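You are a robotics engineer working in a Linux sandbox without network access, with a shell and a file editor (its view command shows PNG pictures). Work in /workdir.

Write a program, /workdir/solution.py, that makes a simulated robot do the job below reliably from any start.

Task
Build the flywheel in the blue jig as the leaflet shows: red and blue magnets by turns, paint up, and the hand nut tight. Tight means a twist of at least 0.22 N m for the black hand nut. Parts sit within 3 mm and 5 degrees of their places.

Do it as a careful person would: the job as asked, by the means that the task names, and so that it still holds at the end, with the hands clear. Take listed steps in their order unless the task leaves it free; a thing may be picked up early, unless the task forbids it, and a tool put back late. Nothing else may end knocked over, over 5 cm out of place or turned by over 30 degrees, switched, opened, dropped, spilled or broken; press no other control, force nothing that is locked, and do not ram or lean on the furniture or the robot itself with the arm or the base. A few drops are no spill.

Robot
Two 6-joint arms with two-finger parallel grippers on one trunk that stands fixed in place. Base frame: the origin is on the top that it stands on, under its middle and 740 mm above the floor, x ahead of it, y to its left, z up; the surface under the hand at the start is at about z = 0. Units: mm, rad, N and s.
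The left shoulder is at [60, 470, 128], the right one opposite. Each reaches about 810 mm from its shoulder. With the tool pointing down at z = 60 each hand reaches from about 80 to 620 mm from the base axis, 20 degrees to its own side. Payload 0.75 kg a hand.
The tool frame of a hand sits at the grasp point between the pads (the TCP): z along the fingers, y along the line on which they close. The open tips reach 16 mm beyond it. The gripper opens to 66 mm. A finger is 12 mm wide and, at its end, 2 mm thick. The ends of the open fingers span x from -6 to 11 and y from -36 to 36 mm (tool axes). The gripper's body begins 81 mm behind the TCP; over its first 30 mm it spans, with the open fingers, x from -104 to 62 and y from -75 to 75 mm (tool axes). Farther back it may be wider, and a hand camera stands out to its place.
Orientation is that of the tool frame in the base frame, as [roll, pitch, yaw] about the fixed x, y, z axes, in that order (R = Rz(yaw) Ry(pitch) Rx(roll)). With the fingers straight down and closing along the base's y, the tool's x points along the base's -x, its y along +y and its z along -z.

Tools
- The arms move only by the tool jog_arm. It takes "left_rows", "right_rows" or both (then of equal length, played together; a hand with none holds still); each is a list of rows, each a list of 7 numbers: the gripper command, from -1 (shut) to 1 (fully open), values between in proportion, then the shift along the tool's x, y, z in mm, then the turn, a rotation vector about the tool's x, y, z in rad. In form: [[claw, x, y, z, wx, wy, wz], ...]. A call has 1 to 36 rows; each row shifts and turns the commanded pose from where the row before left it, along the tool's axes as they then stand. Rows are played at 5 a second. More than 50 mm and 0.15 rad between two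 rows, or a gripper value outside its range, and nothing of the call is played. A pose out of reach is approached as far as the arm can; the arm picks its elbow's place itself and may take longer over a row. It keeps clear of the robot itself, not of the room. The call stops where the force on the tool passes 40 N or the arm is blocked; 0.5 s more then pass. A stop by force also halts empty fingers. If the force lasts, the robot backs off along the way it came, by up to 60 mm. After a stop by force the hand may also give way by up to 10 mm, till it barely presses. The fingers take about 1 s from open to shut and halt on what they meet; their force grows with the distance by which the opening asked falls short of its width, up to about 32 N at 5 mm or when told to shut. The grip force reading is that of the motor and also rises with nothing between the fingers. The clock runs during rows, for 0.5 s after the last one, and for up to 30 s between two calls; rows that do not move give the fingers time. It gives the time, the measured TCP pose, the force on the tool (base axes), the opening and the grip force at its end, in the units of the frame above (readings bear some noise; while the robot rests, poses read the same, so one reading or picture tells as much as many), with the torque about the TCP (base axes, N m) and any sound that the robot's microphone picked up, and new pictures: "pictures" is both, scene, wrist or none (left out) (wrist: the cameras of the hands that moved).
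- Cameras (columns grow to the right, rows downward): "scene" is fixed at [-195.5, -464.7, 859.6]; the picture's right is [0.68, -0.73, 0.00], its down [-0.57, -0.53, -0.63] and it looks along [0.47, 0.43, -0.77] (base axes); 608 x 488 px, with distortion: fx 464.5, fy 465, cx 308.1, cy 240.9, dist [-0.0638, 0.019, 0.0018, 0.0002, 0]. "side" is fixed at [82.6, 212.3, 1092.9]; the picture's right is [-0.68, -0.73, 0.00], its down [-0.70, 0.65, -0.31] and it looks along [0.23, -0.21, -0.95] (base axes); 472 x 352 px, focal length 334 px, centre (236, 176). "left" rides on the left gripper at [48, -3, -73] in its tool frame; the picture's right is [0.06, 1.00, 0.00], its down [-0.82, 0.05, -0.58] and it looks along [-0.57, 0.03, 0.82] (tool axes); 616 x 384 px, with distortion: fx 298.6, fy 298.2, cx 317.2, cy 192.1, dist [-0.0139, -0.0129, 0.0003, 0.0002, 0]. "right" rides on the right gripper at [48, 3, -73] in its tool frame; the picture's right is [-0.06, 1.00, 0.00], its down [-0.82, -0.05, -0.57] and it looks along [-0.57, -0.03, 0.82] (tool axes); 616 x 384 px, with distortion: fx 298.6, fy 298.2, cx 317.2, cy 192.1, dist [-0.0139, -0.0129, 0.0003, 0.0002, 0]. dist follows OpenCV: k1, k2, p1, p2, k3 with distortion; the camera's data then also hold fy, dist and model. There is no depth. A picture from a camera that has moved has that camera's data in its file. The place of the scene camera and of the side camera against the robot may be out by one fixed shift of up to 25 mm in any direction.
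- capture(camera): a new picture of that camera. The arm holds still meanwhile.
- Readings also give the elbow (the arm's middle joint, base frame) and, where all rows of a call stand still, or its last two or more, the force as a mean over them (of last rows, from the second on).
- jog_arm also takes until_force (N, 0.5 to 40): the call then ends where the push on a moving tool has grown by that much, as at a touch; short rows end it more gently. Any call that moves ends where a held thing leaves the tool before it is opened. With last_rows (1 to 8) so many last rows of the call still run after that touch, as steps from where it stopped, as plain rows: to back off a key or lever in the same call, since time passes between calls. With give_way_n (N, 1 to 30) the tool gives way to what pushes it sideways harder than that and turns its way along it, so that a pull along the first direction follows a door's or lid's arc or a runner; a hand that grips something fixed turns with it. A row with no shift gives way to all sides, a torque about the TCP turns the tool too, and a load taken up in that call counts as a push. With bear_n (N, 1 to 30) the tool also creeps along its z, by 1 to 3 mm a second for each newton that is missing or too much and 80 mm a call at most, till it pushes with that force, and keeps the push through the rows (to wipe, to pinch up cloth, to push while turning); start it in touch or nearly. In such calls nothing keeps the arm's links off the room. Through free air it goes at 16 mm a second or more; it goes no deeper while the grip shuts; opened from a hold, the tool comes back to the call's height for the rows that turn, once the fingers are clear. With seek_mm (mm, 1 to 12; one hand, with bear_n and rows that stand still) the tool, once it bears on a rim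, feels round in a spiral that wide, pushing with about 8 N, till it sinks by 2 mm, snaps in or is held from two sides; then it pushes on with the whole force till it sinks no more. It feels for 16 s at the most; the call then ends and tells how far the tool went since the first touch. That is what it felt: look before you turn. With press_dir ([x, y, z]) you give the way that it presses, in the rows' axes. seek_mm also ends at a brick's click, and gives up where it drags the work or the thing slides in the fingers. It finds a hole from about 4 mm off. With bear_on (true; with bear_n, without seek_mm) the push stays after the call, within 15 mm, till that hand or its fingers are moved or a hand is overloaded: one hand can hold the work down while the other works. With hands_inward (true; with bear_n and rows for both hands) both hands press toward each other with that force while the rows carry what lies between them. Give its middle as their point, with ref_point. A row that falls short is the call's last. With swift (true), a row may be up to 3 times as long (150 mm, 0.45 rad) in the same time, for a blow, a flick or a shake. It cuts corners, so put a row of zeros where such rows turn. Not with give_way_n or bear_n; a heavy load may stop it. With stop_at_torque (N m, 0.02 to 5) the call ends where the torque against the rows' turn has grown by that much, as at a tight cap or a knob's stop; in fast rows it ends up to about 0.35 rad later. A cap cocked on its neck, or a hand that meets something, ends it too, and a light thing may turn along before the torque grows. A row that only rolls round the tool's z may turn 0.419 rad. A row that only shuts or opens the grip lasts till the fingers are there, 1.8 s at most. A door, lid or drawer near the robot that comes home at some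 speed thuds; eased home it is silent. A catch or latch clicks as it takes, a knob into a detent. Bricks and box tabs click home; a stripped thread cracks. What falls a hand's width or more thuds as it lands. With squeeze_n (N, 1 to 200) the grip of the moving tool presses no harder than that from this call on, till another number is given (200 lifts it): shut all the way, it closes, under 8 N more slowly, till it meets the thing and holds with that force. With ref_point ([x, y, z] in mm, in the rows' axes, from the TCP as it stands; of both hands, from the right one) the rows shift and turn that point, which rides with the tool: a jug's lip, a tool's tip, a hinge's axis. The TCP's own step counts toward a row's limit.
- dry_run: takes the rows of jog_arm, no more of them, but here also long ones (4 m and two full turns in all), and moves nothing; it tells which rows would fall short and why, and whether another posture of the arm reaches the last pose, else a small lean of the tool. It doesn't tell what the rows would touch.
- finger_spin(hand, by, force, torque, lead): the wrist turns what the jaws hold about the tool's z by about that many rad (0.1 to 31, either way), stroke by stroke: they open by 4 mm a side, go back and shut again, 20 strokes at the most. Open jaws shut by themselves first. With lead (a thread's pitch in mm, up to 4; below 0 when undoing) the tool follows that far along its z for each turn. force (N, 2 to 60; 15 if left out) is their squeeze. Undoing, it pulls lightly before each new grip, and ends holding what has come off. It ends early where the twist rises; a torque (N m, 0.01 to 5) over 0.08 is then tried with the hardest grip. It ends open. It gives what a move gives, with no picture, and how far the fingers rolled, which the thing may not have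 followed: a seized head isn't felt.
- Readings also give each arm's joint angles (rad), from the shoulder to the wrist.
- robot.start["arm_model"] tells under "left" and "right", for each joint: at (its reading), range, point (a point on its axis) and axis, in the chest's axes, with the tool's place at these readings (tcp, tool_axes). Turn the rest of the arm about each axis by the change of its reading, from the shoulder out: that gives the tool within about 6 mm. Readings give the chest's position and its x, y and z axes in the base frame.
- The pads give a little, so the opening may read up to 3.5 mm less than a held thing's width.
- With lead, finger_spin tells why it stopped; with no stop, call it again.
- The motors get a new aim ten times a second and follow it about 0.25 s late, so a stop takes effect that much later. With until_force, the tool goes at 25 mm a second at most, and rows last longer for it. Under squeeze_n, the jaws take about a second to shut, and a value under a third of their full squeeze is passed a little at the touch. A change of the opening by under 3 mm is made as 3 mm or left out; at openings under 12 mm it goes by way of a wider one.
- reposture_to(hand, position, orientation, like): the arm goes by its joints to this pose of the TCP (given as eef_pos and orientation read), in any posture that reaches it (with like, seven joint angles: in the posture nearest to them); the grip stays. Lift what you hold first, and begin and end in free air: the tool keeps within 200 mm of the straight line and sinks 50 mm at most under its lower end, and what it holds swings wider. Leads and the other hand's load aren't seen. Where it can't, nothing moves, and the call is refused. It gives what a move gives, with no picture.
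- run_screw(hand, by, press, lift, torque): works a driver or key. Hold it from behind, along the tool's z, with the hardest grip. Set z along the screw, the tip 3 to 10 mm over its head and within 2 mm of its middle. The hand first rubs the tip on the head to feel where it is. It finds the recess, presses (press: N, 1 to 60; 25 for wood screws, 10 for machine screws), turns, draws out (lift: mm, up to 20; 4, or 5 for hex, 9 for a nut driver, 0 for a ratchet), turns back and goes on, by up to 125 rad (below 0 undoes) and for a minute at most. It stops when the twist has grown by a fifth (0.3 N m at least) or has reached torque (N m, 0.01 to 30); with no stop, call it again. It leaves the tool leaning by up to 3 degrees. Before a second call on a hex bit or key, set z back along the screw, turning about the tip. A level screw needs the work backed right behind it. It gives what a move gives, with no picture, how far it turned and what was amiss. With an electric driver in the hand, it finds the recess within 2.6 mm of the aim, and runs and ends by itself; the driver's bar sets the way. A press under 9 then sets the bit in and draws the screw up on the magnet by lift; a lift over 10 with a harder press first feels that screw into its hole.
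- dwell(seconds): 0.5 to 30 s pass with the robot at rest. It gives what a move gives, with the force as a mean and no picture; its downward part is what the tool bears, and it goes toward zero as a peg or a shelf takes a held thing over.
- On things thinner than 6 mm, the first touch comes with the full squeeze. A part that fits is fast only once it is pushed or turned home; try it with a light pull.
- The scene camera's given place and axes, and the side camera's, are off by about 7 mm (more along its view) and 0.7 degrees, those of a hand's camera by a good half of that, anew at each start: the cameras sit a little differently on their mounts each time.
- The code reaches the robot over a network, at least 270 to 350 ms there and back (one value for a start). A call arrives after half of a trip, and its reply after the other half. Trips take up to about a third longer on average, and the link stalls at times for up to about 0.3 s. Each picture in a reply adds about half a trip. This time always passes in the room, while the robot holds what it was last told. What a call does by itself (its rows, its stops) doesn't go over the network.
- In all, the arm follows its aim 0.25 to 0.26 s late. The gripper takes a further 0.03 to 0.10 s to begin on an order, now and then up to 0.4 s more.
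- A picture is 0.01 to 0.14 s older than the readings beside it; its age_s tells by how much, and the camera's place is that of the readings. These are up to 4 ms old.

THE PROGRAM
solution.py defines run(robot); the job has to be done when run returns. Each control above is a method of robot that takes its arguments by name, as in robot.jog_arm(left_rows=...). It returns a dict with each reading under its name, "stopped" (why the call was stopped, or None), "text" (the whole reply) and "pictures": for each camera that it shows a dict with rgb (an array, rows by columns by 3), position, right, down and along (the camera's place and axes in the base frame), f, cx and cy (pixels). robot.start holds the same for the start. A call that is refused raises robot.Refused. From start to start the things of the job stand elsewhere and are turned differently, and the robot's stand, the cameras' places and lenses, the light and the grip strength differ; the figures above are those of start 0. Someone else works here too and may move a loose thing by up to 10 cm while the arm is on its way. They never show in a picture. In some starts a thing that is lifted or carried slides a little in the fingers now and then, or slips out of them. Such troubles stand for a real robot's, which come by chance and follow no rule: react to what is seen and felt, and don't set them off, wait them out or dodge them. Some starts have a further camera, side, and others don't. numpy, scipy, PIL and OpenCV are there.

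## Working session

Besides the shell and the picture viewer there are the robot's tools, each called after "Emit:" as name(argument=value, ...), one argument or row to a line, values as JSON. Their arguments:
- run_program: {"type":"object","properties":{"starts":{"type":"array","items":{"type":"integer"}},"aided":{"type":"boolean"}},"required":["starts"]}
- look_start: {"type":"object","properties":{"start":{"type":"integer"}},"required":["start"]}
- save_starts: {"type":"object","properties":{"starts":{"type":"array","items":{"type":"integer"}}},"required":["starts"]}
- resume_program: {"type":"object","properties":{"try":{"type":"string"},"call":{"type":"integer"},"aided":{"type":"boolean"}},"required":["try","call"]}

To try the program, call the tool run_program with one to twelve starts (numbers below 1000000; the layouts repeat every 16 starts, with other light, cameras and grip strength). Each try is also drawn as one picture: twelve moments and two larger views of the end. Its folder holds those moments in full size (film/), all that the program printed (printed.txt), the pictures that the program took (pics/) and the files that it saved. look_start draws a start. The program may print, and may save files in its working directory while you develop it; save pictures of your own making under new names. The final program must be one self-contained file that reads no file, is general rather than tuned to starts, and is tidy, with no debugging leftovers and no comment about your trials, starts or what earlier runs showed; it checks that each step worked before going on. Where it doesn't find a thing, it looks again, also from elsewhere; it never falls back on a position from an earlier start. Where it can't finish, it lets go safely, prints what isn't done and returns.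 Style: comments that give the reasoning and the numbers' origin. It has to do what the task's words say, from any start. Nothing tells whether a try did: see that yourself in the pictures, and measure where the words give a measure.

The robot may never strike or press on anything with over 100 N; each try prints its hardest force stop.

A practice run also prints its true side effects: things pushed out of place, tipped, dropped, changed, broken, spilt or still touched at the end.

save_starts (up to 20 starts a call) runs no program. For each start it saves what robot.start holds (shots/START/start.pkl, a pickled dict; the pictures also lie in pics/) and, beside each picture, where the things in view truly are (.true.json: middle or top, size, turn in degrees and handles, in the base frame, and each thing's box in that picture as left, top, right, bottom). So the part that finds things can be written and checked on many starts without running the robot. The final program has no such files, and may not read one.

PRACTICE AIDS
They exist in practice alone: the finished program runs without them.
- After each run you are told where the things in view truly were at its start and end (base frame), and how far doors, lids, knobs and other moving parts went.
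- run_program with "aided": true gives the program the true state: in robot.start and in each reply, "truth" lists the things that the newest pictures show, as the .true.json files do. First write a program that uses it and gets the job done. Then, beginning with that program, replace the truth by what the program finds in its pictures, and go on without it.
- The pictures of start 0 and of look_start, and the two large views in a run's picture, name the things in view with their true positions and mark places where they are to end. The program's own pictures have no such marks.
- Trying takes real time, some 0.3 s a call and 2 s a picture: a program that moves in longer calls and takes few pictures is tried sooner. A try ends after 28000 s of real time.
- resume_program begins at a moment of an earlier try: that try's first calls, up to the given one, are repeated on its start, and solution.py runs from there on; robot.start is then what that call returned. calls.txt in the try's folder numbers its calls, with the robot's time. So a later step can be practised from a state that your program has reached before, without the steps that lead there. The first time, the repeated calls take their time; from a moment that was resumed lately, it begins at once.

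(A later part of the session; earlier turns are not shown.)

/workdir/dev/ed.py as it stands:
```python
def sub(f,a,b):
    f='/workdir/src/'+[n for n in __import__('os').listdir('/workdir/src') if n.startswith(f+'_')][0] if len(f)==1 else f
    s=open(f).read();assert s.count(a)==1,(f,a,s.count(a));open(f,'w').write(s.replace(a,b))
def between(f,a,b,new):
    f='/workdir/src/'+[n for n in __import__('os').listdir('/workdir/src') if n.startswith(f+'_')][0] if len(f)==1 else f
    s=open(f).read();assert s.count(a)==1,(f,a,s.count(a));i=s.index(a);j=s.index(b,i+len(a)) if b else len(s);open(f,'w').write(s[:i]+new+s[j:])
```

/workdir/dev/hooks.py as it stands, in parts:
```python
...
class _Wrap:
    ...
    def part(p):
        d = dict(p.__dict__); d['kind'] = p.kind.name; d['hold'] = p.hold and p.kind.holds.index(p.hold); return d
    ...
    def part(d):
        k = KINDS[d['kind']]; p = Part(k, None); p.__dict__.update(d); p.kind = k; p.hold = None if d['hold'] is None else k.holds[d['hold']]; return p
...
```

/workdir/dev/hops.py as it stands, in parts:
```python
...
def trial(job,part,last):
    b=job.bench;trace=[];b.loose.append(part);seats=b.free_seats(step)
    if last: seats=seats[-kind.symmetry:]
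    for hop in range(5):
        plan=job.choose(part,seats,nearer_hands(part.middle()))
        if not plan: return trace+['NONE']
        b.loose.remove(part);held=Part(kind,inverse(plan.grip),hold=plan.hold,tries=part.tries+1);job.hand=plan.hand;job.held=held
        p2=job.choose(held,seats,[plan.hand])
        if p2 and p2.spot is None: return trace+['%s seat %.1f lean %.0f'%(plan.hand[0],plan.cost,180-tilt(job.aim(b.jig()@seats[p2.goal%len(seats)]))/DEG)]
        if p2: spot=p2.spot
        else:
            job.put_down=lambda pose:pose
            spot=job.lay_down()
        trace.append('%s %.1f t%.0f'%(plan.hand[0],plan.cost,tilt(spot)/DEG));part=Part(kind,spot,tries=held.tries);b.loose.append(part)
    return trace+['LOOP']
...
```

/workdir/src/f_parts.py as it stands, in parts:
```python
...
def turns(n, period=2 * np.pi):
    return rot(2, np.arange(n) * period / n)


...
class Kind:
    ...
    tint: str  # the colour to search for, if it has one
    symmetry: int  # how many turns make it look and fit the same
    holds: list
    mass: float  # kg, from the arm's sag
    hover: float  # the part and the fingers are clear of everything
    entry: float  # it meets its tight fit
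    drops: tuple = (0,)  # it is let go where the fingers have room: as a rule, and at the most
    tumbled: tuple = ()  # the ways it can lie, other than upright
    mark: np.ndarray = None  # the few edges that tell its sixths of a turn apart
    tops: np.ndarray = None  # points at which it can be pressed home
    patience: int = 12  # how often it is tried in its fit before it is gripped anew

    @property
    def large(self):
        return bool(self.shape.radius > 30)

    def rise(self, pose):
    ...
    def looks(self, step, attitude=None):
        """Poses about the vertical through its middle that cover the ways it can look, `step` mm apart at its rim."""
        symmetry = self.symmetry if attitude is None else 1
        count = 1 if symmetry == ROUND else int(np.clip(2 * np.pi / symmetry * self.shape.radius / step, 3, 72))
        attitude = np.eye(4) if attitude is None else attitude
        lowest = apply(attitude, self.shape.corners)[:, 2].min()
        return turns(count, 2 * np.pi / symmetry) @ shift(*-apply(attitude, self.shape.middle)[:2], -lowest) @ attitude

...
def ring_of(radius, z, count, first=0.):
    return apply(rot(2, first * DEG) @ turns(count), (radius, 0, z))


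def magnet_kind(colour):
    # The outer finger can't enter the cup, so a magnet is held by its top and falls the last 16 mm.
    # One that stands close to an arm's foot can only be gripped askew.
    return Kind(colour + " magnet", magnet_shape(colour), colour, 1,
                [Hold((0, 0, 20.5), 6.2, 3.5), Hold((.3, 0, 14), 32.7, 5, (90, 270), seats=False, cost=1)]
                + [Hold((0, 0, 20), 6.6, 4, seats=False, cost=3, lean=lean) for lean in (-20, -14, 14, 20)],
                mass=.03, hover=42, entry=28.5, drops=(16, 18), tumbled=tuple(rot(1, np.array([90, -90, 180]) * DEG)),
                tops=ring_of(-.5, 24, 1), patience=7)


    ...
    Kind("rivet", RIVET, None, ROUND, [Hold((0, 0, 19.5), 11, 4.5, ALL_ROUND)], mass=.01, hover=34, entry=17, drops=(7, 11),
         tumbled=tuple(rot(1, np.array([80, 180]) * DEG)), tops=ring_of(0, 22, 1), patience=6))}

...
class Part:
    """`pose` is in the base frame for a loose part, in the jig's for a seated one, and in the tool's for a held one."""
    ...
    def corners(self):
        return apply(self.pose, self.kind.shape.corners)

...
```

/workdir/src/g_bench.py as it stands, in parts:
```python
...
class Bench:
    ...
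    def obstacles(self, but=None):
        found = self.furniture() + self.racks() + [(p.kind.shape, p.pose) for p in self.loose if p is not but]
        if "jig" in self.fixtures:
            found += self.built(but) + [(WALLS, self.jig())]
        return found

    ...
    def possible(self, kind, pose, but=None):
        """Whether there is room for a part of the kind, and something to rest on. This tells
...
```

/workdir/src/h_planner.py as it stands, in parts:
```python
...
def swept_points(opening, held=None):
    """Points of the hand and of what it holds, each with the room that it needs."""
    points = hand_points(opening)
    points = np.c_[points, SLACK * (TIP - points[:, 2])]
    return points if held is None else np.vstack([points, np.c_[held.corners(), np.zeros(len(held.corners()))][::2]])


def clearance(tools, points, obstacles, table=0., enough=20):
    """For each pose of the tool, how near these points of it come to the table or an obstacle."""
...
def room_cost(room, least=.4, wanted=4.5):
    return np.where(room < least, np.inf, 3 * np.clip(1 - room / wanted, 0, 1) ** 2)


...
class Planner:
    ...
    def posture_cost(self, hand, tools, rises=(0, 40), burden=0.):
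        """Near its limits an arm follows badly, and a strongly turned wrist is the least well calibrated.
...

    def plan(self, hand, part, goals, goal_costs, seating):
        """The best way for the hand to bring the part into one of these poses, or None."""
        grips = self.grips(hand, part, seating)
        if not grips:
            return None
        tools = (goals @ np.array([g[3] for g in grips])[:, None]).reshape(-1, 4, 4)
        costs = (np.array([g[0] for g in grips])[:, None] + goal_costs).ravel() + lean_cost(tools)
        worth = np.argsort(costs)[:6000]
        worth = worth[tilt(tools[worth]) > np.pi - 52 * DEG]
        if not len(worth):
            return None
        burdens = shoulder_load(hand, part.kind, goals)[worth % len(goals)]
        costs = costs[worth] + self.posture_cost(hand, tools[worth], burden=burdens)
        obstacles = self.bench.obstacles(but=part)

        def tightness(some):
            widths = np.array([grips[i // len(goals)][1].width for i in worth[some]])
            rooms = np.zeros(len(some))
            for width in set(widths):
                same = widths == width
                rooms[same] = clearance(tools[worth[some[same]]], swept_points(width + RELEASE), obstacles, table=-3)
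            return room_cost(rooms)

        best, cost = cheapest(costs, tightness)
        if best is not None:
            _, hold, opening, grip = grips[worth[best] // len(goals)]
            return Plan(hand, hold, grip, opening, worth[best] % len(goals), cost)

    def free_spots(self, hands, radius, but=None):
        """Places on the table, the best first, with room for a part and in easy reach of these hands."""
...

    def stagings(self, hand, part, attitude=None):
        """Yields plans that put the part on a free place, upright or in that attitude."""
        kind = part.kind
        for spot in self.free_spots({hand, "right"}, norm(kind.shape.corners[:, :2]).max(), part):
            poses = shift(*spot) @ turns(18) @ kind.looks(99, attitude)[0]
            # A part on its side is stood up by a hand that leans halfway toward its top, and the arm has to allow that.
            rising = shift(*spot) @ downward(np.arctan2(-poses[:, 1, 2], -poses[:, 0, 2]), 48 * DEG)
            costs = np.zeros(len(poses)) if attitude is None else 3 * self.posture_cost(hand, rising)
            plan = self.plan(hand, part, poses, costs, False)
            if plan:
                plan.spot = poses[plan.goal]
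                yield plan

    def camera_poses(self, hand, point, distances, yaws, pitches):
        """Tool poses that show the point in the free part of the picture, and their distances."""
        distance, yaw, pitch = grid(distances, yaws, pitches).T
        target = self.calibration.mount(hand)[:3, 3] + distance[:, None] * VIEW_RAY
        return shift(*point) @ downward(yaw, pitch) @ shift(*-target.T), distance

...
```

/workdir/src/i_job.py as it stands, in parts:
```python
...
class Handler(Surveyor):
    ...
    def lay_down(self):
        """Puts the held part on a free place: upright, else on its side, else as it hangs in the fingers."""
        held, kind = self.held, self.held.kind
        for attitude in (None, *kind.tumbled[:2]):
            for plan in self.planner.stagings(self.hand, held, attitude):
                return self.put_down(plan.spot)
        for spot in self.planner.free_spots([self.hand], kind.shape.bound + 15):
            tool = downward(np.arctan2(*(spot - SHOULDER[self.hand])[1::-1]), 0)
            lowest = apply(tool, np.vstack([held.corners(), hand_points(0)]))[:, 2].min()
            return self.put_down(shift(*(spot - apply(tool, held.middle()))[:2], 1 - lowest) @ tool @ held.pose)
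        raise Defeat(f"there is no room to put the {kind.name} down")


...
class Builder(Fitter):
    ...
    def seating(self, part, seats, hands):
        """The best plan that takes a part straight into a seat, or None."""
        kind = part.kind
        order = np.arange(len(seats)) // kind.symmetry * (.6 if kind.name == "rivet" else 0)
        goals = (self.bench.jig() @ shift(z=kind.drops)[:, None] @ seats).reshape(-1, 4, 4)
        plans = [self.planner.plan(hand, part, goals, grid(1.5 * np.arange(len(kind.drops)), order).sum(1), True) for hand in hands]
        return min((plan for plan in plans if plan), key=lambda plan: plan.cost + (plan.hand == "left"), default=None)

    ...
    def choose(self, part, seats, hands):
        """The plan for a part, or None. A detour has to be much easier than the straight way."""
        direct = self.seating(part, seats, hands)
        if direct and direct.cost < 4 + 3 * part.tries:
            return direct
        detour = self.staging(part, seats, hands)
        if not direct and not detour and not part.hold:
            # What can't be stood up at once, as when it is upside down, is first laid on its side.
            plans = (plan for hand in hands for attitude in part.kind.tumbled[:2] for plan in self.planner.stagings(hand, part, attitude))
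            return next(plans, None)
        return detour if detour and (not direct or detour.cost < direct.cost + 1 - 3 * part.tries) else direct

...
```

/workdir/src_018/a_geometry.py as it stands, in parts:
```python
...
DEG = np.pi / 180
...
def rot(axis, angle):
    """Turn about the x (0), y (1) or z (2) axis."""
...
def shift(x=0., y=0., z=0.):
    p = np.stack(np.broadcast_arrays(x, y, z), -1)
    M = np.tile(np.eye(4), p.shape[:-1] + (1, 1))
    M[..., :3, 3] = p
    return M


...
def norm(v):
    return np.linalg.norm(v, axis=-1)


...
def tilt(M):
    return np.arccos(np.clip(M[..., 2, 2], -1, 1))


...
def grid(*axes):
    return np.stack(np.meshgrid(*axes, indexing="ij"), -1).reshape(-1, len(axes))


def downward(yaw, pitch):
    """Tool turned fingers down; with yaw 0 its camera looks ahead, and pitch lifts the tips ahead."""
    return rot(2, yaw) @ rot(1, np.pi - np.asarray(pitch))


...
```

```bash
cd /workdir/dev; export OMP_NUM_THREADS=1; python3 - <<'E'
from ed import *
sub('f','''    mark: np.ndarray = None''','''    laid: tuple = ()  # the ways in which it is let go to come to lie on its side
    mark: np.ndarray = None''')
between('f','                mass=.03, hover=42,','KINDS = ','''                mass=.03, hover=42, entry=28.5, drops=(16, 18), tumbled=pitched(90, -90, 180), laid=pitched(90, -90, 110, -110),
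                tops=ring_of(-.5, 24, 1), patience=7)


''')
sub('f','tumbled=tuple(rot(1, np.array([80, 180]) * DEG)),','tumbled=pitched(80, 180), laid=pitched(80, 115),')
sub('f','''def magnet_kind(''','''def pitched(*angles):
    return tuple(rot(1, np.array(angles) * DEG))


def magnet_kind(''')
sub('i','for attitude in (None, *kind.tumbled[:2]):','for attitude in (None, *kind.laid):')
sub('i','for attitude in part.kind.tumbled[:2] for','for attitude in part.kind.laid for')
between('h','    def stagings(self','    def camera_poses(','''    def stagings(self, hand, part, attitude=None):
        """Yields plans that put the part on a free place, upright or in that attitude."""
        kind, grips = part.kind, self.grips(hand, part, False)
        for spot in self.free_spots({hand, "right"}, norm(kind.shape.corners[:, :2]).max(), part):
            poses, costs = shift(*spot) @ turns(18) @ kind.looks(99, attitude)[0], np.zeros(18)
            if attitude is not None:
                # A part on its side is stood up by a hand that leans halfway toward its top, which has to be possible.
                tools = shift(*spot) @ downward(np.arctan2(-poses[:, 1, 2], -poses[:, 0, 2]), 48 * DEG) @ shift(z=-TIP)
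                rooms = clearance(tools, swept_points(45), self.bench.obstacles(part), table=-1e3)
                costs = 3 * self.posture_cost(hand, tools) + room_cost(rooms, 5, 20)
            plan = self.plan(hand, part, grips, poses, costs)
            if plan:
                plan.spot = poses[plan.goal]
                yield plan

''')
sub('h','''    def plan(self, hand, part, goals, goal_costs, seating):
        """The best way for the hand to bring the part into one of these poses, or None."""
        grips = self.grips(hand, part, seating)
''','''    def plan(self, hand, part, grips, goals, goal_costs):
        """The best way for the hand to bring the part into one of these poses by one of these grips, or None."""
''')
sub('i','''        plans = [self.planner.plan(hand, part, goals, grid(1.5 * np.arange(len(kind.drops)), order).sum(1), True) for hand in hands]
''','''        costs = grid(1.5 * np.arange(len(kind.drops)), order).sum(1)
        plans = [self.planner.plan(hand, part, self.planner.grips(hand, part, True), goals, costs) for hand in hands]
''')
sub('hops.py','''part=Part(kind,spot,tries=held.tries)''','''spot=spot if tilt(spot)<100*DEG else shift(*spot[:2,3])@rot(2,np.arctan2(spot[1,2],spot[0,2])+np.pi*(spot[2,0]>0))@kind.looks(99,kind.tumbled[int(spot[2,0]>0)])[0];part=Part(kind,spot,tries=held.tries)''')
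E
time timeout 500 python3 hops.py rivet 24 1
```

```text
4 (456.4 -406.3 22.0 t180.0 h0.0) d402 room 54 NONE 1s
7 (34.4 -78.6 22.0 t180.0 h0.0) d392 room 34 r 10.9 t115|r 6.2 t0|r seat 0.3 lean 0 4s
13 (433.2 -186.1 22.0 t180.0 h0.0) d469 room 11 r 12.1 t115|r 6.2 t0|r seat 0.0 lean 0 4s
7 (480.3 -157.0 2.3 t80.0 h67.1) d533 room 15 r 4.4 t80|r 6.2 t0|r seat 0.3 lean 0 2s
9 (135.6 -344.5 22.0 t180.0 h0.0) d146 room 29 NONE 1s
6 (230.3 -308.9 22.0 t180.0 h0.0) d234 room 23 NONE 2s
12 (367.6 -484.1 2.3 t80.0 h-91.5) d308 room 38 r 5.8 t0|r seat 0.0 lean 0 2s
12 (230.4 -70.6 22.0 t180.0 h0.0) d434 room 16 NONE 3s
5 (443.9 -288.8 2.3 t80.0 h-16.2) d433 room 30 r 5.7 t0|r seat 0.0 lean 0 2s
11 (310.6 -378.0 2.3 t80.0 h138.5) d262 room 25 r 6.1 t0|r seat 0.1 lean 0 1s
4 (332.6 -116.3 22.0 t180.0 h0.0) d447 room 10 NONE 2s
15 (297.7 -38.8 2.3 t80.0 h165.4) d490 room 16 NONE 1s
0 (553.8 -380.8 2.3 t80.0 h163.5) d492 room 35 r 8.5 t0|r seat 0.4 lean 0 1s
8 (200.4 -361.0 2.3 t80.0 h124.3) d179 room 53 r 6.9 t0|r seat 0.1 lean 0 1s
2 (145.6 -240.5 2.3 t80.0 h160.9) d245 room 52 r 5.6 t0|r seat 0.0 lean 0 2s
13 (512.3 -311.1 2.3 t80.0 h112.0) d479 room 48 r 6.1 t0|r seat 0.1 lean 0 1s
9 (440.8 -318.2 2.3 t80.0 h47.1) d420 room 16 r 6.5 t0|r seat 0.0 lean 0 1s
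1 (467.9 -68.3 2.3 t80.0 h136.4) d572 room 21 l 5.5 t0|r seat 0.1 lean 0 1s
11 (482.0 -237.6 2.3 t80.0 h23.6) d493 room 31 r 3.1 t80|r 5.8 t0|r seat 0.0 lean 0 2s
1 (192.1 -412.6 22.0 t180.0 h0.0) d144 room 27 r 13.0 t115|l 5.8 t0|r seat 0.1 lean 0 2s
3 (349.3 13.4 2.3 t80.0 h41.4) d574 room 64 l 6.0 t115|l 7.4 t0|r seat 1.0 lean 10 3s
12 (102.8 -221.7 2.3 t80.0 h-16.3) d251 room 12 NONE 1s
11 (529.0 -220.5 2.3 t80.0 h165.2) d523 room 24 r 6.4 t0|r seat 0.0 lean 0 1s
8 (464.5 -311.8 22.0 t180.0 h0.0) d434 room 34 NONE 1s
real	0m42.810s
user	0m42.078s
sys	0m0.455s
```

```bash
cd /workdir; ls; wc -l src/*; cat dev/hops.py
```

```text
build.py
dev
pics
runs
shots
solution.py
src
src_016
src_018
start0
   196 src/a_geometry.py
   298 src/b_shapes.py
   297 src/c_vision.py
   127 src/d_calibration.py
   236 src/e_arms.py
   175 src/f_parts.py
   295 src/g_bench.py
   286 src/h_planner.py
   778 src/i_job.py
  2688 total
"""hops.py KIND N SEED: plans for tumbled parts at random places, with ideal execution"""
from plan2 import *
import random
name,N=sys.argv[1],int(sys.argv[2]);rnd=random.Random(int(sys.argv[3]));kind=KINDS[name];k=[s.name for s in STEPS].index(name);step=STEPS[k]
def trial(job,part,last):
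    b=job.bench;trace=[];b.loose.append(part);seats=b.free_seats(step)
    if last: seats=seats[-kind.symmetry:]
    for hop in range(5):
        plan=job.choose(part,seats,nearer_hands(part.middle()))
        if not plan: return trace+['NONE']
        b.loose.remove(part);held=Part(kind,inverse(plan.grip),hold=plan.hold,tries=part.tries+1);job.hand=plan.hand;job.held=held
        p2=job.choose(held,seats,[plan.hand])
        if p2 and p2.spot is None: return trace+['%s seat %.1f lean %.0f'%(plan.hand[0],plan.cost,180-tilt(job.aim(b.jig()@seats[p2.goal%len(seats)]))/DEG)]
        if p2: spot=p2.spot
        else:
            job.put_down=lambda pose:pose
            spot=job.lay_down()
        trace.append('%s %.1f t%.0f'%(plan.hand[0],plan.cost,tilt(spot)/DEG));spot=spot if tilt(spot)<100*DEG else shift(*spot[:2,3])@rot(2,np.arctan2(spot[1,2],spot[0,2])+np.pi*(spot[2,0]>0))@kind.looks(99,kind.tumbled[int(spot[2,0]>0)])[0];part=Part(kind,spot,tries=held.tries);b.loose.append(part)
    return trace+['LOOP']
for n in range(N):
    s=rnd.randrange(16);job,_=bench_job(s);b=job.bench
    for st in STEPS[:k]: b.loose=[p for p in b.loose if p.kind.name!=st.name];b.seated+=[Part(KINDS[st.name],x,seat=x) for x in st.seats]
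    while True:
        at=apply(b.jig(),(rnd.uniform(-250,250),rnd.uniform(-420,100),0));att=rnd.choice(kind.tumbled[:-1]*3+kind.tumbled[-1:])
        pose=shift(*at)@rot(2,rnd.uniform(0,6.3))@kind.looks(99,att)[0]
        if clearance(shift(*at)[None],np.zeros((1,4)),b.obstacles(),-99)[0]>kind.shape.radius-3 and 140<norm((at-SHOULDER['right'])[:2])<600: break
    t=time.time();r=trial(job,Part(kind,pose),n%2)
    print(s,pose_text(pose),'d%.0f room %.0f'%(norm((at-SHOULDER['right'])[:2]),clearance(shift(*at)[None],np.zeros((1,4)),[o for o in b.obstacles() if o[1] is not pose],-99,99)[0]),'|'.join(r),'%.0fs'%(time.time()-t),flush=True)
```

```bash
cd /workdir; cat src/f_parts.py src/h_planner.py
```

```text
# ------------------------------------------------------------------- parts

def turns(n, period=2 * np.pi):
    return rot(2, np.arange(n) * period / n)


@dataclass
class Hold:
    """A way to grip: the point between the pads and the closing line's azimuths, in the part's frame;
    the width there, and how far below that point the tips reach."""
    point: tuple
    width: float
    dip: float
    azimuths: tuple = (0, 180)
    round_axis: bool = False  # the point goes round with the azimuth
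    seats: bool = True  # the part can be set in with this hold
    cost: float = 0.
    spins: bool = False  # the part has to sit on the tool's own axis
    lean: float = 0.  # of the closing line, in degrees

    def fits(self, opening):
        """Whether shut fingers that read this opening hold the part. The pads give by a tenth to a fifth
        of a thin part's width, and by up to 3.5 mm."""
        return max(self.width - min(1.2 + .18 * self.width, 4.5), .8) < opening < self.width + 3

    @property
    def tips(self):
        """By how many degrees the part may tip about the tool's x. A ring that hangs by
        its wall pries the jaws apart, and a part that is gripped askew may settle on the pads."""
        return np.arange(-12, 13, 3) if self.round_axis else np.unique([0, self.lean / 2, self.lean])


@dataclass(eq=False)
class Kind:
    """A sort of part. The heights are those over its seat."""
    name: str
    shape: Shape
    tint: str  # the colour to search for, if it has one
    symmetry: int  # how many turns make it look and fit the same
    holds: list
    mass: float  # kg, from the arm's sag
    hover: float  # the part and the fingers are clear of everything
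    entry: float  # it meets its tight fit
    drops: tuple = (0,)  # it is let go where the fingers have room: as a rule, and at the most
    tumbled: tuple = ()  # the ways it can lie, other than upright
    laid: tuple = ()  # the ways in which it is let go to come to lie on its side
    mark: np.ndarray = None  # the few edges that tell its sixths of a turn apart
    tops: np.ndarray = None  # points at which it can be pressed home
    patience: int = 12  # how often it is tried in its fit before it is gripped anew

    @property
    def large(self):
        return bool(self.shape.radius > 30)

    def rise(self, pose):
        """How high the highest point of its underside is, in a pose that is about upright."""
        return (apply(pose, self.shape.corners)[:, 2] - self.shape.corners[:, 2]).max()

    def looks(self, step, attitude=None):
        """Poses about the vertical through its middle that cover the ways it can look, `step` mm apart at its rim."""
        symmetry = self.symmetry if attitude is None else 1
        count = 1 if symmetry == ROUND else int(np.clip(2 * np.pi / symmetry * self.shape.radius / step, 3, 72))
        attitude = np.eye(4) if attitude is None else attitude
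        lowest = apply(attitude, self.shape.corners)[:, 2].min()
        return turns(count, 2 * np.pi / symmetry) @ shift(*-apply(attitude, self.shape.middle)[:2], -lowest) @ attitude

    def leaning(self, pose, angles=(10, 20)):
        """The pose tipped every way by these angles (degrees), with its lowest point kept as high as it is."""
        poses = np.array([nudged(pose, np.r_[0, 0, 0, a * DEG * axis], self.shape.middle) for a in angles for axis in ring_of(1, 0, 8)])
        lowest = apply(poses, self.shape.corners)[..., 2].min(1)
        return shift(z=apply(pose, self.shape.corners)[:, 2].min() - lowest) @ poses

    def turned(self, sighting, pose):
        """The pose turned by the sixths that put the part's mark where the picture shows it."""
        if self.mark is None:
            return pose
        sighting = copy(sighting)
        sighting.members = [(self.shape.marked(self.mark), np.eye(4))]
        log("     marks", np.array([sighting.slide(p, .1)[0] for p in pose @ turns(6)]), level=2)  #DEV
        return max(pose @ turns(6), key=lambda turned: sighting.slide(turned, .1)[0])


ROUND, ALL_ROUND, NOTCHES = 24, range(0, 360, 15), range(30, 360, 60)


def wall_holds(radius, z, width, dip, azimuths=ALL_ROUND):
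    """Holds on a ring's wall, with the camera on either side."""
    return [Hold((radius * s, 0, z), width, dip, tuple(a + 90 - 90 * s for a in azimuths), round_axis=True) for s in (1, -1)]


def ring_of(radius, z, count, first=0.):
    return apply(rot(2, first * DEG) @ turns(count), (radius, 0, z))


def pitched(*angles):
    return tuple(rot(1, np.array(angles) * DEG))


def magnet_kind(colour):
    # The outer finger can't enter the cup, so a magnet is held by its top and falls the last 16 mm.
    # One that stands close to an arm's foot can only be gripped askew.
    return Kind(colour + " magnet", magnet_shape(colour), colour, 1,
                [Hold((0, 0, 20.5), 6.2, 3.5), Hold((.3, 0, 14), 32.7, 5, (90, 270), seats=False, cost=1)]
                + [Hold((0, 0, 20), 6.6, 4, seats=False, cost=3, lean=lean) for lean in (-20, -14, 14, 20)],
                mass=.03, hover=42, entry=28.5, drops=(16, 18), tumbled=pitched(90, -90, 180), laid=pitched(90, -90, 110, -110),
                tops=ring_of(-.5, 24, 1), patience=7)


KINDS = {kind.name: kind for kind in (
    Kind("cup", CUP, "brass", 2, wall_holds(53.85, 17, 3.3, 7), mass=.57, hover=66, entry=5.7, mark=PIN_HOLES,
         tops=ring_of(27, 4, 6)),
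    Kind("cage", CAGE, "green", 8, wall_holds(43.6, 22, 2, 3.5, range(0, 360, 45)), mass=.02, hover=45, entry=30, drops=(11, 14),
         tops=ring_of(43.6, 26, 8, 22.5)),
    # The bar is too long to be gripped end to end, so one that lies across the far end of the reach is gripped askew.
    Kind("bar", BAR, "orange", 2, [Hold((x, 0, 7), 24, 4, (90, 270), cost=abs(x) / 15) for x in (0, -20, 20)]
         + [Hold((0, 0, 8), 24.5, 4, (90, 270), seats=False, cost=3, lean=lean) for lean in (-14, 14)],
         mass=.08, hover=38, entry=24, tops=ring_of(22, 12, 2)),
    magnet_kind("red"), magnet_kind("blue"),
    Kind("hub", HUB, "grey", 1, [Hold((0, 0, 16), 31, 6, ALL_ROUND)], mass=.22, hover=62, entry=23, mark=KEYWAY,
         tops=ring_of(28, 5, 6)),
    Kind("nut", NUT, "black", 6, [Hold((0, 0, 17), 34.5, 8, NOTCHES, spins=True), Hold((0, 0, 17), 34.5, 7, NOTCHES, seats=False)],
         mass=.03, hover=26, entry=10.7, drops=(8,)),
    Kind("liner", LINER, None, ROUND, wall_holds(43.75, 15.2, 7.4, 2.5), mass=.02, hover=32, entry=14.5, drops=(10.5,),
         tops=ring_of(44, 16, 12)),
    Kind("rivet", RIVET, None, ROUND, [Hold((0, 0, 19.5), 11, 4.5, ALL_ROUND)], mass=.01, hover=34, entry=17, drops=(7, 11),
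         tumbled=pitched(80, 180), laid=pitched(80, 115), tops=ring_of(0, 22, 1), patience=6))}


@dataclass(eq=False)
class Part:
    """`pose` is in the base frame for a loose part, in the jig's for a seated one, and in the tool's for a held one."""
    kind: Kind
    pose: np.ndarray
    likeness: float = 1.
    tries: int = 0  # at taking it up
    hold: Hold = None  # while it is held
    misses: int = 0  # at setting it in with this hold, or at finding it in its seat
    shunned: tuple = ()  # grips or views that have been tried
    seat: np.ndarray = None  # where the leaflet has it, once it is over its seat or in it
    firm: bool = False  # it has been felt to be home, or tight
    checked: bool = False  # it has been seen to be

    def middle(self):
        return apply(self.pose, self.kind.shape.middle)

    def corners(self):
        return apply(self.pose, self.kind.shape.corners)

    def settle(self, pose):
        """Notes where in its play a part sits in its seat."""
        self.pose = shift(*pose[:2, 3], self.seat[2, 3]) @ rot(2, heading(pose))


@dataclass
class Step:
    """A step of the leaflet: a kind of part, its seats in the jig's frame, and the part that guides them."""
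    name: str
    seats: np.ndarray
    guide: str = None


POCKETS = turns(8) @ shift(POCKET_RADIUS, 0, DISC_TOP + 5.5)
STEPS = [
    Step("cup", shift(z=[DISC_TOP])),
    Step("hub", shift(z=[DISC_TOP + 4])),
    # Opposite holes come first, as two rivets then line up the rest.
    Step("rivet", rot(2, np.array([90, 270, 30, 210, 150, 330]) * DEG) @ shift(27, 0, DISC_TOP - 8), "hub"),
    Step("cage", shift(z=[DISC_TOP + 4]), "cup"),
    Step("red magnet", POCKETS[0::2], "cage"),
    Step("blue magnet", POCKETS[1::2], "cage"),
    Step("liner", shift(z=[DISC_TOP + 15.5]), "cage"),
    Step("bar", shift(z=[DISC_TOP + 31.8]) @ rot(2, 90 * DEG)),
    Step("nut", shift(z=[DISC_TOP + 43.8]))]


# ---------------------------------------------------------------- planning

SLACK = .055  # the hand may lean 3 degrees more than meant, so what is far from the tips needs more room
LONGEST_REACH = 594.  # of the wrist from the shoulder, with the elbow still a little bent
RELEASE = 4.  # how far the fingers open to let go; less than 3 mm isn't carried out
VIEW_RAY = np.array([-np.sin(22 * DEG), 0, np.cos(22 * DEG)])  # the middle of what the fingers leave free
# Points of the tool, each with the distance that the robot keeps between it and the lowest 47 mm
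# of the shoulder's upright axis. Mapped with dry_run, to about 8 mm.
GUARDS = np.array([(0, -42, -12, 124), (0, 42, -12, 124), (0, -42, -76, 143), (0, 42, -76, 143), (0, 0, -150, 175)])


def swept_points(opening, held=None):
    """Points of the hand and of what it holds, each with the room that it needs."""
    points = hand_points(opening)
    points = np.c_[points, SLACK * (TIP - points[:, 2])]
    return points if held is None else np.vstack([points, np.c_[held.corners(), np.zeros(len(held.corners()))][::2]])


def clearance(tools, points, obstacles, table=0., enough=20):
    """For each pose of the tool, how near these points of it come to the table or an obstacle."""
    world, slack = apply(tools, points[:, :3]), points[:, 3] + np.zeros((len(tools), 1))
    room, low, high = world[..., 2] - table, world.min((0, 1)), world.max((0, 1))
    for shape, pose in obstacles:
        middle, bound = apply(pose, shape.middle), shape.bound + enough
        if norm(np.clip(middle, low, high) - middle) < bound:
            near = world[..., 2] < apply(pose, shape.corners)[:, 2].max() + enough + slack if bound < 1e3 else room < 1e4
            near[near] = norm(world[near] - middle) < bound + slack[near]
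            room[near] = np.minimum(room[near], shape.distance(apply(inverse(pose), world[near])))
    return (room - slack).min(-1)


def foot_room(hand, tools):
    """How far poses of the tool are from where the robot would hold it back, to guard the arm's own foot."""
    points = apply(tools, GUARDS[:, :3]) - SHOULDER[hand] * (1, 1, 0)
    points[..., 2] = np.maximum(points[..., 2] - 47, 0)
    return (norm(points) - GUARDS[:, 3]).min(-1)


def lean_cost(tools):
    return ((np.pi - tilt(tools)) / (25 * DEG)) ** 2


def shoulder_load(hand, kind, poses):
    return 9.81e-3 * kind.mass * norm((poses[..., :3, 3] - SHOULDER[hand])[..., :2])


def room_cost(room, least=.4, wanted=4.5):
    return np.where(room < least, np.inf, 3 * np.clip(1 - room / wanted, 0, 1) ** 2)


def cheapest(costs, extra, batch=60, budget=900):
    """The index with the least sum of `costs` and `extra(indices)`, and that sum. `extra` is slow
    and never negative, so it is asked only about those that can still win by a margin."""
    order, best = np.argsort(costs), (None, np.inf)
    for first in range(0, len(order), batch):
        some = order[first:first + batch]
        some = some[costs[some] < best[1] - .1]
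        if not len(some) or first > budget and best[0] is not None:
            break
        totals = costs[some] + extra(some)
        if totals.min() < best[1]:
            best = some[totals.argmin()], totals.min()
    return best


def hold_poses(hold, part, pitches):
    """The tool's poses for a hold, at each pitch about each of its closing lines that lies about level."""
    turned = part.pose @ rot(2, np.array(hold.azimuths) * DEG)
    turned = turned[abs(turned[:, 2, 0]) < max(.15, abs(turned[:, 2, 0]).min() + .01)]
    points = apply(turned, hold.point) if hold.round_axis else apply(part.pose, hold.point) + np.zeros((len(turned), 1))
    y = turned[:, :3, 0]
    z = unit(y * y[:, 2:] - UP)
    level = shift(*points.T)
    level[:, :3, :3] = np.stack([np.cross(y, z), y, z], -1) @ rot(0, hold.lean * DEG)[:3, :3]
    if hold.spins:
        return level @ shift(z=hold.dip - TIP)
    # The lowest corner of the pad lies `dip` under the point, though above the part's floor, and the
    # point is midway across the pad at its height.
    dip = np.clip(points[:, 2] - part.corners()[:, 2].min() - .8, 1, hold.dip)[:, None]
    c, s = np.cos(pitches), np.sin(pitches)
    corner = np.where(s > 0, PAD_FAR, PAD_NEAR)
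    near = dip / (c + NEAR_SLOPE * s)
    far = dip / (c - FAR_SLOPE * s)
    across = np.minimum(dip / (abs(s) + 1e-9), PAD_NEAR - PAD_FAR)  # along the tip's edge, then up the other side
    near = np.where(s > 0, near * (1 - across * abs(s) / dip), near)
    far = np.where(s > 0, far, far * (1 - across * abs(s) / dip))
    x = corner + np.where(s > 0, across, -across) / 2 + (NEAR_SLOPE * near - FAR_SLOPE * far) / 2
    return (level[:, None] @ rot(1, pitches) @ shift(-x, 0, (near + far) / 2 - TIP)).reshape(-1, 4, 4)


@dataclass
class Plan:
    """How a part is taken and where it is put."""
    hand: str
    hold: Hold
    grip: np.ndarray  # the tool's pose in the part's frame
    opening: float
    goal: int  # which of the poses asked for
    cost: float
    spot: np.ndarray = None  # where it is stood on the table, if it doesn't go straight to its seat


class Planner:
    def __init__(self, calibration, bench):
        self.calibration, self.bench = calibration, bench

    def posture_cost(self, hand, tools, rises=(0, 40), burden=0.):
        """Near its limits an arm follows badly, and a strongly turned wrist is the least well calibrated.
        The shoulder stalls at about 12 N m, of which `burden` comes from the load."""
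        tools = shift(z=np.array(rises))[:, None] @ tools
        q = self.calibration.joints(hand, tools)
        margin, room = joint_margin(q).min(0), foot_room(hand, tools).min(0)
        folded = np.clip(1 - to_polar(q[0])[:, 1] / 200, 0, 1)
        strain = np.maximum(weight_torques(hand, q[0])[:, 1] + burden - 10, 0) / 1.6
        costs = (3 * np.clip(1 - margin / .4, 0, 1) ** 2 + 6 * np.clip(1 - room / 30, 0, 1) ** 2 + 8 * folded ** 2
                 + 3 * strain ** 2 + .5 * (q[0, :, 5] / np.pi) ** 2 + .3 * q[0, :, 3] ** 2)
        return np.where((margin < .06) | (room < 2) | (strain > 1), np.inf, costs)

    def grips(self, hand, part, seating):
        """The ways in which the hand can take the part, as (cost, hold, opening, tool in the part's frame).
        Of those that the part's symmetry makes the same, only the best is kept."""
        if part.hold:
            return [(0, part.hold, part.hold.width, inverse(part.pose))] * (part.hold.seats or not seating)
        upright, burden = tilt(part.pose) < 20 * DEG, shoulder_load(hand, part.kind, part.pose)
        pitches = (np.arange(-40, 41, 10) if upright else np.arange(-50, 51, 4)) * DEG
        obstacles, found = self.bench.obstacles(but=part) + [(part.kind.shape, part.pose)], {}
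        for number, hold in enumerate(part.kind.holds):
            tools = hold_poses(hold, part, pitches)
            slope = abs(tools[:, 2, 1])
            costs = hold.cost + lean_cost(tools) + 6 * slope + self.posture_cost(hand, tools, burden=burden)
            for tried in part.shunned:
                costs += 2 * (norm(difference(tried, tools)[:, 3:]) < .6)
            costs[slope > .75] = np.inf
            tools, costs = tools[costs < np.inf], costs[costs < np.inf]
            if not len(tools) or seating and not hold.seats:
                continue
            grips = inverse(part.pose) @ tools
            azimuths = np.arctan2(grips[:, 1, 1], grips[:, 0, 1]) + .01
            keys = np.c_[azimuths % (2 * np.pi / part.kind.symmetry) // .26, np.arctan2(grips[:, 2, 0], -grips[:, 2, 2]) // .06 + .5]
            for gap in (5, 2.5):
                # The tips may come right down to the table; the soft arm takes no harm from a touch.
                rooms = clearance(tools, swept_points(hold.width + 2 * gap), obstacles, table=-3)
                for key, cost, grip in zip(keys, costs + room_cost(rooms), grips):
                    if cost < found.get((number, *key), (np.inf,))[0]:
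                        found[(number, *key)] = cost, hold, hold.width + 2 * gap, grip
                tight = rooms < 2
                tools, costs, keys, grips = tools[tight], costs[tight], keys[tight], grips[tight]
                if not tight.any():
                    break
        return list(found.values())

    def plan(self, hand, part, grips, goals, goal_costs):
        """The best way for the hand to bring the part into one of these poses by one of these grips, or None."""
        if not grips:
            return None
        tools = (goals @ np.array([g[3] for g in grips])[:, None]).reshape(-1, 4, 4)
        costs = (np.array([g[0] for g in grips])[:, None] + goal_costs).ravel() + lean_cost(tools)
        worth = np.argsort(costs)[:6000]
        worth = worth[tilt(tools[worth]) > np.pi - 52 * DEG]
        if not len(worth):
            return None
        burdens = shoulder_load(hand, part.kind, goals)[worth % len(goals)]
        costs = costs[worth] + self.posture_cost(hand, tools[worth], burden=burdens)
        obstacles = self.bench.obstacles(but=part)

        def tightness(some):
            widths = np.array([grips[i // len(goals)][1].width for i in worth[some]])
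            rooms = np.zeros(len(some))
            for width in set(widths):
                same = widths == width
                rooms[same] = clearance(tools[worth[some[same]]], swept_points(width + RELEASE), obstacles, table=-3)
            return room_cost(rooms)

        best, cost = cheapest(costs, tightness)
        if best is not None:
            _, hold, opening, grip = grips[worth[best] // len(goals)]
            return Plan(hand, hold, grip, opening, worth[best] % len(goals), cost)

    def free_spots(self, hands, radius, but=None):
        """Places on the table, the best first, with room for a part and in easy reach of these hands."""
        jig = self.bench.jig()
        spots = apply(jig, grid(range(-240, 200, 15), range(-400, 460, 15), [1]))
        rooms = clearance(shift(*spots.T), np.zeros((1, 4)), self.bench.obstacles(but), table=-1e3, enough=radius + 60)
        reach = np.array([norm(spots - SHOULDER[hand] * (1, 1, 0)) for hand in hands])
        costs = (norm(spots - jig[:3, 3]) / 400 + 3 * np.clip(1 - (rooms - radius) / 60, 0, 1) ** 2
                 + (np.clip(abs(reach - 380) - 90, 0, None) ** 2).sum(0) / 50 ** 2)
        costs[rooms < radius + 9] = np.inf
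        chosen = []
        for i in np.argsort(costs)[:400]:
            if costs[i] < np.inf and all(norm(spots[i] - spot) > 40 for spot in chosen):
                chosen.append(spots[i] - UP)
        return chosen[:8]

    def stagings(self, hand, part, attitude=None):
        """Yields plans that put the part on a free place, upright or in that attitude."""
        kind, grips = part.kind, self.grips(hand, part, False)
        for spot in self.free_spots({hand, "right"}, norm(kind.shape.corners[:, :2]).max(), part):
            poses, costs = shift(*spot) @ turns(18) @ kind.looks(99, attitude)[0], np.zeros(18)
            if attitude is not None:
                # A part on its side is stood up by a hand that leans halfway toward its top, which has to be possible.
                tools = shift(*spot) @ downward(np.arctan2(-poses[:, 1, 2], -poses[:, 0, 2]), 48 * DEG) @ shift(z=-TIP)
                rooms = clearance(tools, swept_points(45), self.bench.obstacles(part), table=-1e3)
                costs = 3 * self.posture_cost(hand, tools) + room_cost(rooms, 5, 20)
            plan = self.plan(hand, part, grips, poses, costs)
            if plan:
                plan.spot = poses[plan.goal]
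                yield plan

    def camera_poses(self, hand, point, distances, yaws, pitches):
        """Tool poses that show the point in the free part of the picture, and their distances."""
        distance, yaw, pitch = grid(distances, yaws, pitches).T
        target = self.calibration.mount(hand)[:3, 3] + distance[:, None] * VIEW_RAY
        return shift(*point) @ downward(yaw, pitch) @ shift(*-target.T), distance

    def view_pose(self, hand, points, distance, like, but=None, slant=0., unlike=()):
        """A pose from which to see the points from about that far, turned as nearly as may be like `like`.
        The line of sight leans by `slant` or more, and differs from those of the cameras `unlike`."""
        middle = points.mean(0)
        tools, distances = self.camera_poses(hand, middle, distance * np.array([1, 1.25, 1.6, 2.1, 2.7]),
                                             np.arange(0, 360, 15) * DEG, np.arange(-20, 61, 10) * DEG)
        eyes = apply(tools, self.calibration.mount(hand)[:3, 3])
        costs = (self.posture_cost(hand, tools, [0]) + 5 * np.log(distances / distance) + lean_cost(tools) / 4
                 + norm(difference(like, tools)[:, 3:]) * (.7 if slant else 2)
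                 + 12 * np.maximum(slant - np.arccos(unit(eyes - middle)[:, 2]), 0))
        for camera in unlike:
            costs += 8 * np.maximum(.8 - norm(unit(eyes - middle) - unit(camera[:3, 3] - middle)), 0)
        obstacles = self.bench.obstacles(but)

        def blocked(some):
            hidden = np.array([self.bench.hidden(points, eye, but).mean() for eye in eyes[some]])
            return room_cost(clearance(tools[some], swept_points(FULL_OPENING), obstacles, table=15), 8, 20) + 6 * hidden

        best = cheapest(costs, blocked, batch=8)[0]
        return None if best is None else tools[best]

    def press_pose(self, hand, point, but):
        """A pose in which the tips of the shut fingers are on the point, or None."""
        tools = shift(*point) @ downward(*grid(np.arange(0, 360, 15), [-10, 0, 10]).T * DEG) @ shift(-PAD_MIDDLE, 0, -TIP)
        rooms = clearance(shift(z=2) @ tools, swept_points(0), self.bench.obstacles(but))
        costs = self.posture_cost(hand, tools) + 4 * lean_cost(tools) + room_cost(rooms, -1, 2.5)
        return tools[costs.argmin()] if costs.min() < np.inf else None

    def lookouts(self, hand, height):
        """Poses all over the hand's reach from which to search the table."""
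        bearing, r, yaw, pitch = grid(np.arange(-100, 101, 14) * DEG, range(140, 600, 65),
                                      np.array([-80, -40, 0, 40, 80]) * DEG, np.array([-22, 5]) * DEG).T
        tools = shift(*SHOULDER[hand][:2], height) @ rot(2, bearing) @ shift(r) @ downward(yaw, pitch)
        tools = tools[self.posture_cost(hand, tools, [0]) < 2]
        return tools[clearance(tools, swept_points(FULL_OPENING), self.bench.obstacles()) > 15]

    def raised(self, hand, tool, points, level):
        """Joints along a straight rise that takes all the points above `level`; at full stretch the wrist draws in."""
        rise = max(0, level - apply(tool, points[:, :3])[:, 2].min())
        tools = shift(z=np.linspace(0, rise, 5)) @ tool
        wrists = tools[:, :3, 3] - HAND_LENGTH * tool[:3, 2] - SHOULDER[hand]
        excess = norm(wrists[:, :2]) - np.sqrt(np.maximum(max(LONGEST_REACH, norm(wrists[0])) ** 2 - wrists[:, 2] ** 2, 0))
        tools[:, :2, 3] -= unit(wrists[:, :2]) * np.maximum(excess, 0)[:, None]
        return self.calibration.joints(hand, tools)

    def route(self, hand, start, goal, points):
        """Joints along a way from one pose to the other: up, across as low as is clear, and down.
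        The lowest level passes over any part that hasn't been seen; low is best for one that slips."""
        obstacles, best = [(shape.filled, pose) for shape, pose in self.bench.obstacles()], (-np.inf, None)
        for level in (48, 80, 102, 140, 200, 290):
            up, down = (self.raised(hand, tool, points, level) for tool in (start, goal))
            ends = to_polar(np.array([up[-1], down[-1]]))
            along = np.linspace(0, 1, 5 + int(abs(ends[1] - ends[0]) @ (500, 1, 1, 50, 100, 50) / 16))[:, None]
            for pull in (0, 90, 200):
                polar = ends[0] + along * (ends[1] - ends[0])
                polar[:, 1] -= np.minimum(pull, np.maximum(polar[:, 1] - 180, 0)) * np.minimum(np.sin(np.pi * along[:, 0]) * 1.5, 1)
                across = from_polar(polar)
                tools = self.calibration.tool(hand, across)
                rooms = np.minimum(clearance(tools, points, obstacles, table=24), foot_room(hand, tools))
                if joint_margin(across).min() < min(0, joint_margin(across[[0, -1]]).min()) - .01:
                    continue
                # Beside a tall thing, no level gives more room than the ends have.
                ends_room = rooms[[0, -1]].min() if level > 100 else np.inf
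                if rooms.min() > max(min(12, ends_room - 1), 0):
                    return np.vstack([up, across, down[::-1]])
                if rooms.min() > max(best[0], min(0, ends_room - 2)) + 1:
                    best = rooms.min(), np.vstack([up, across, down[::-1]])
        if best[1] is None:
            raise Trouble("there is no clear way")
        return best[1]
```

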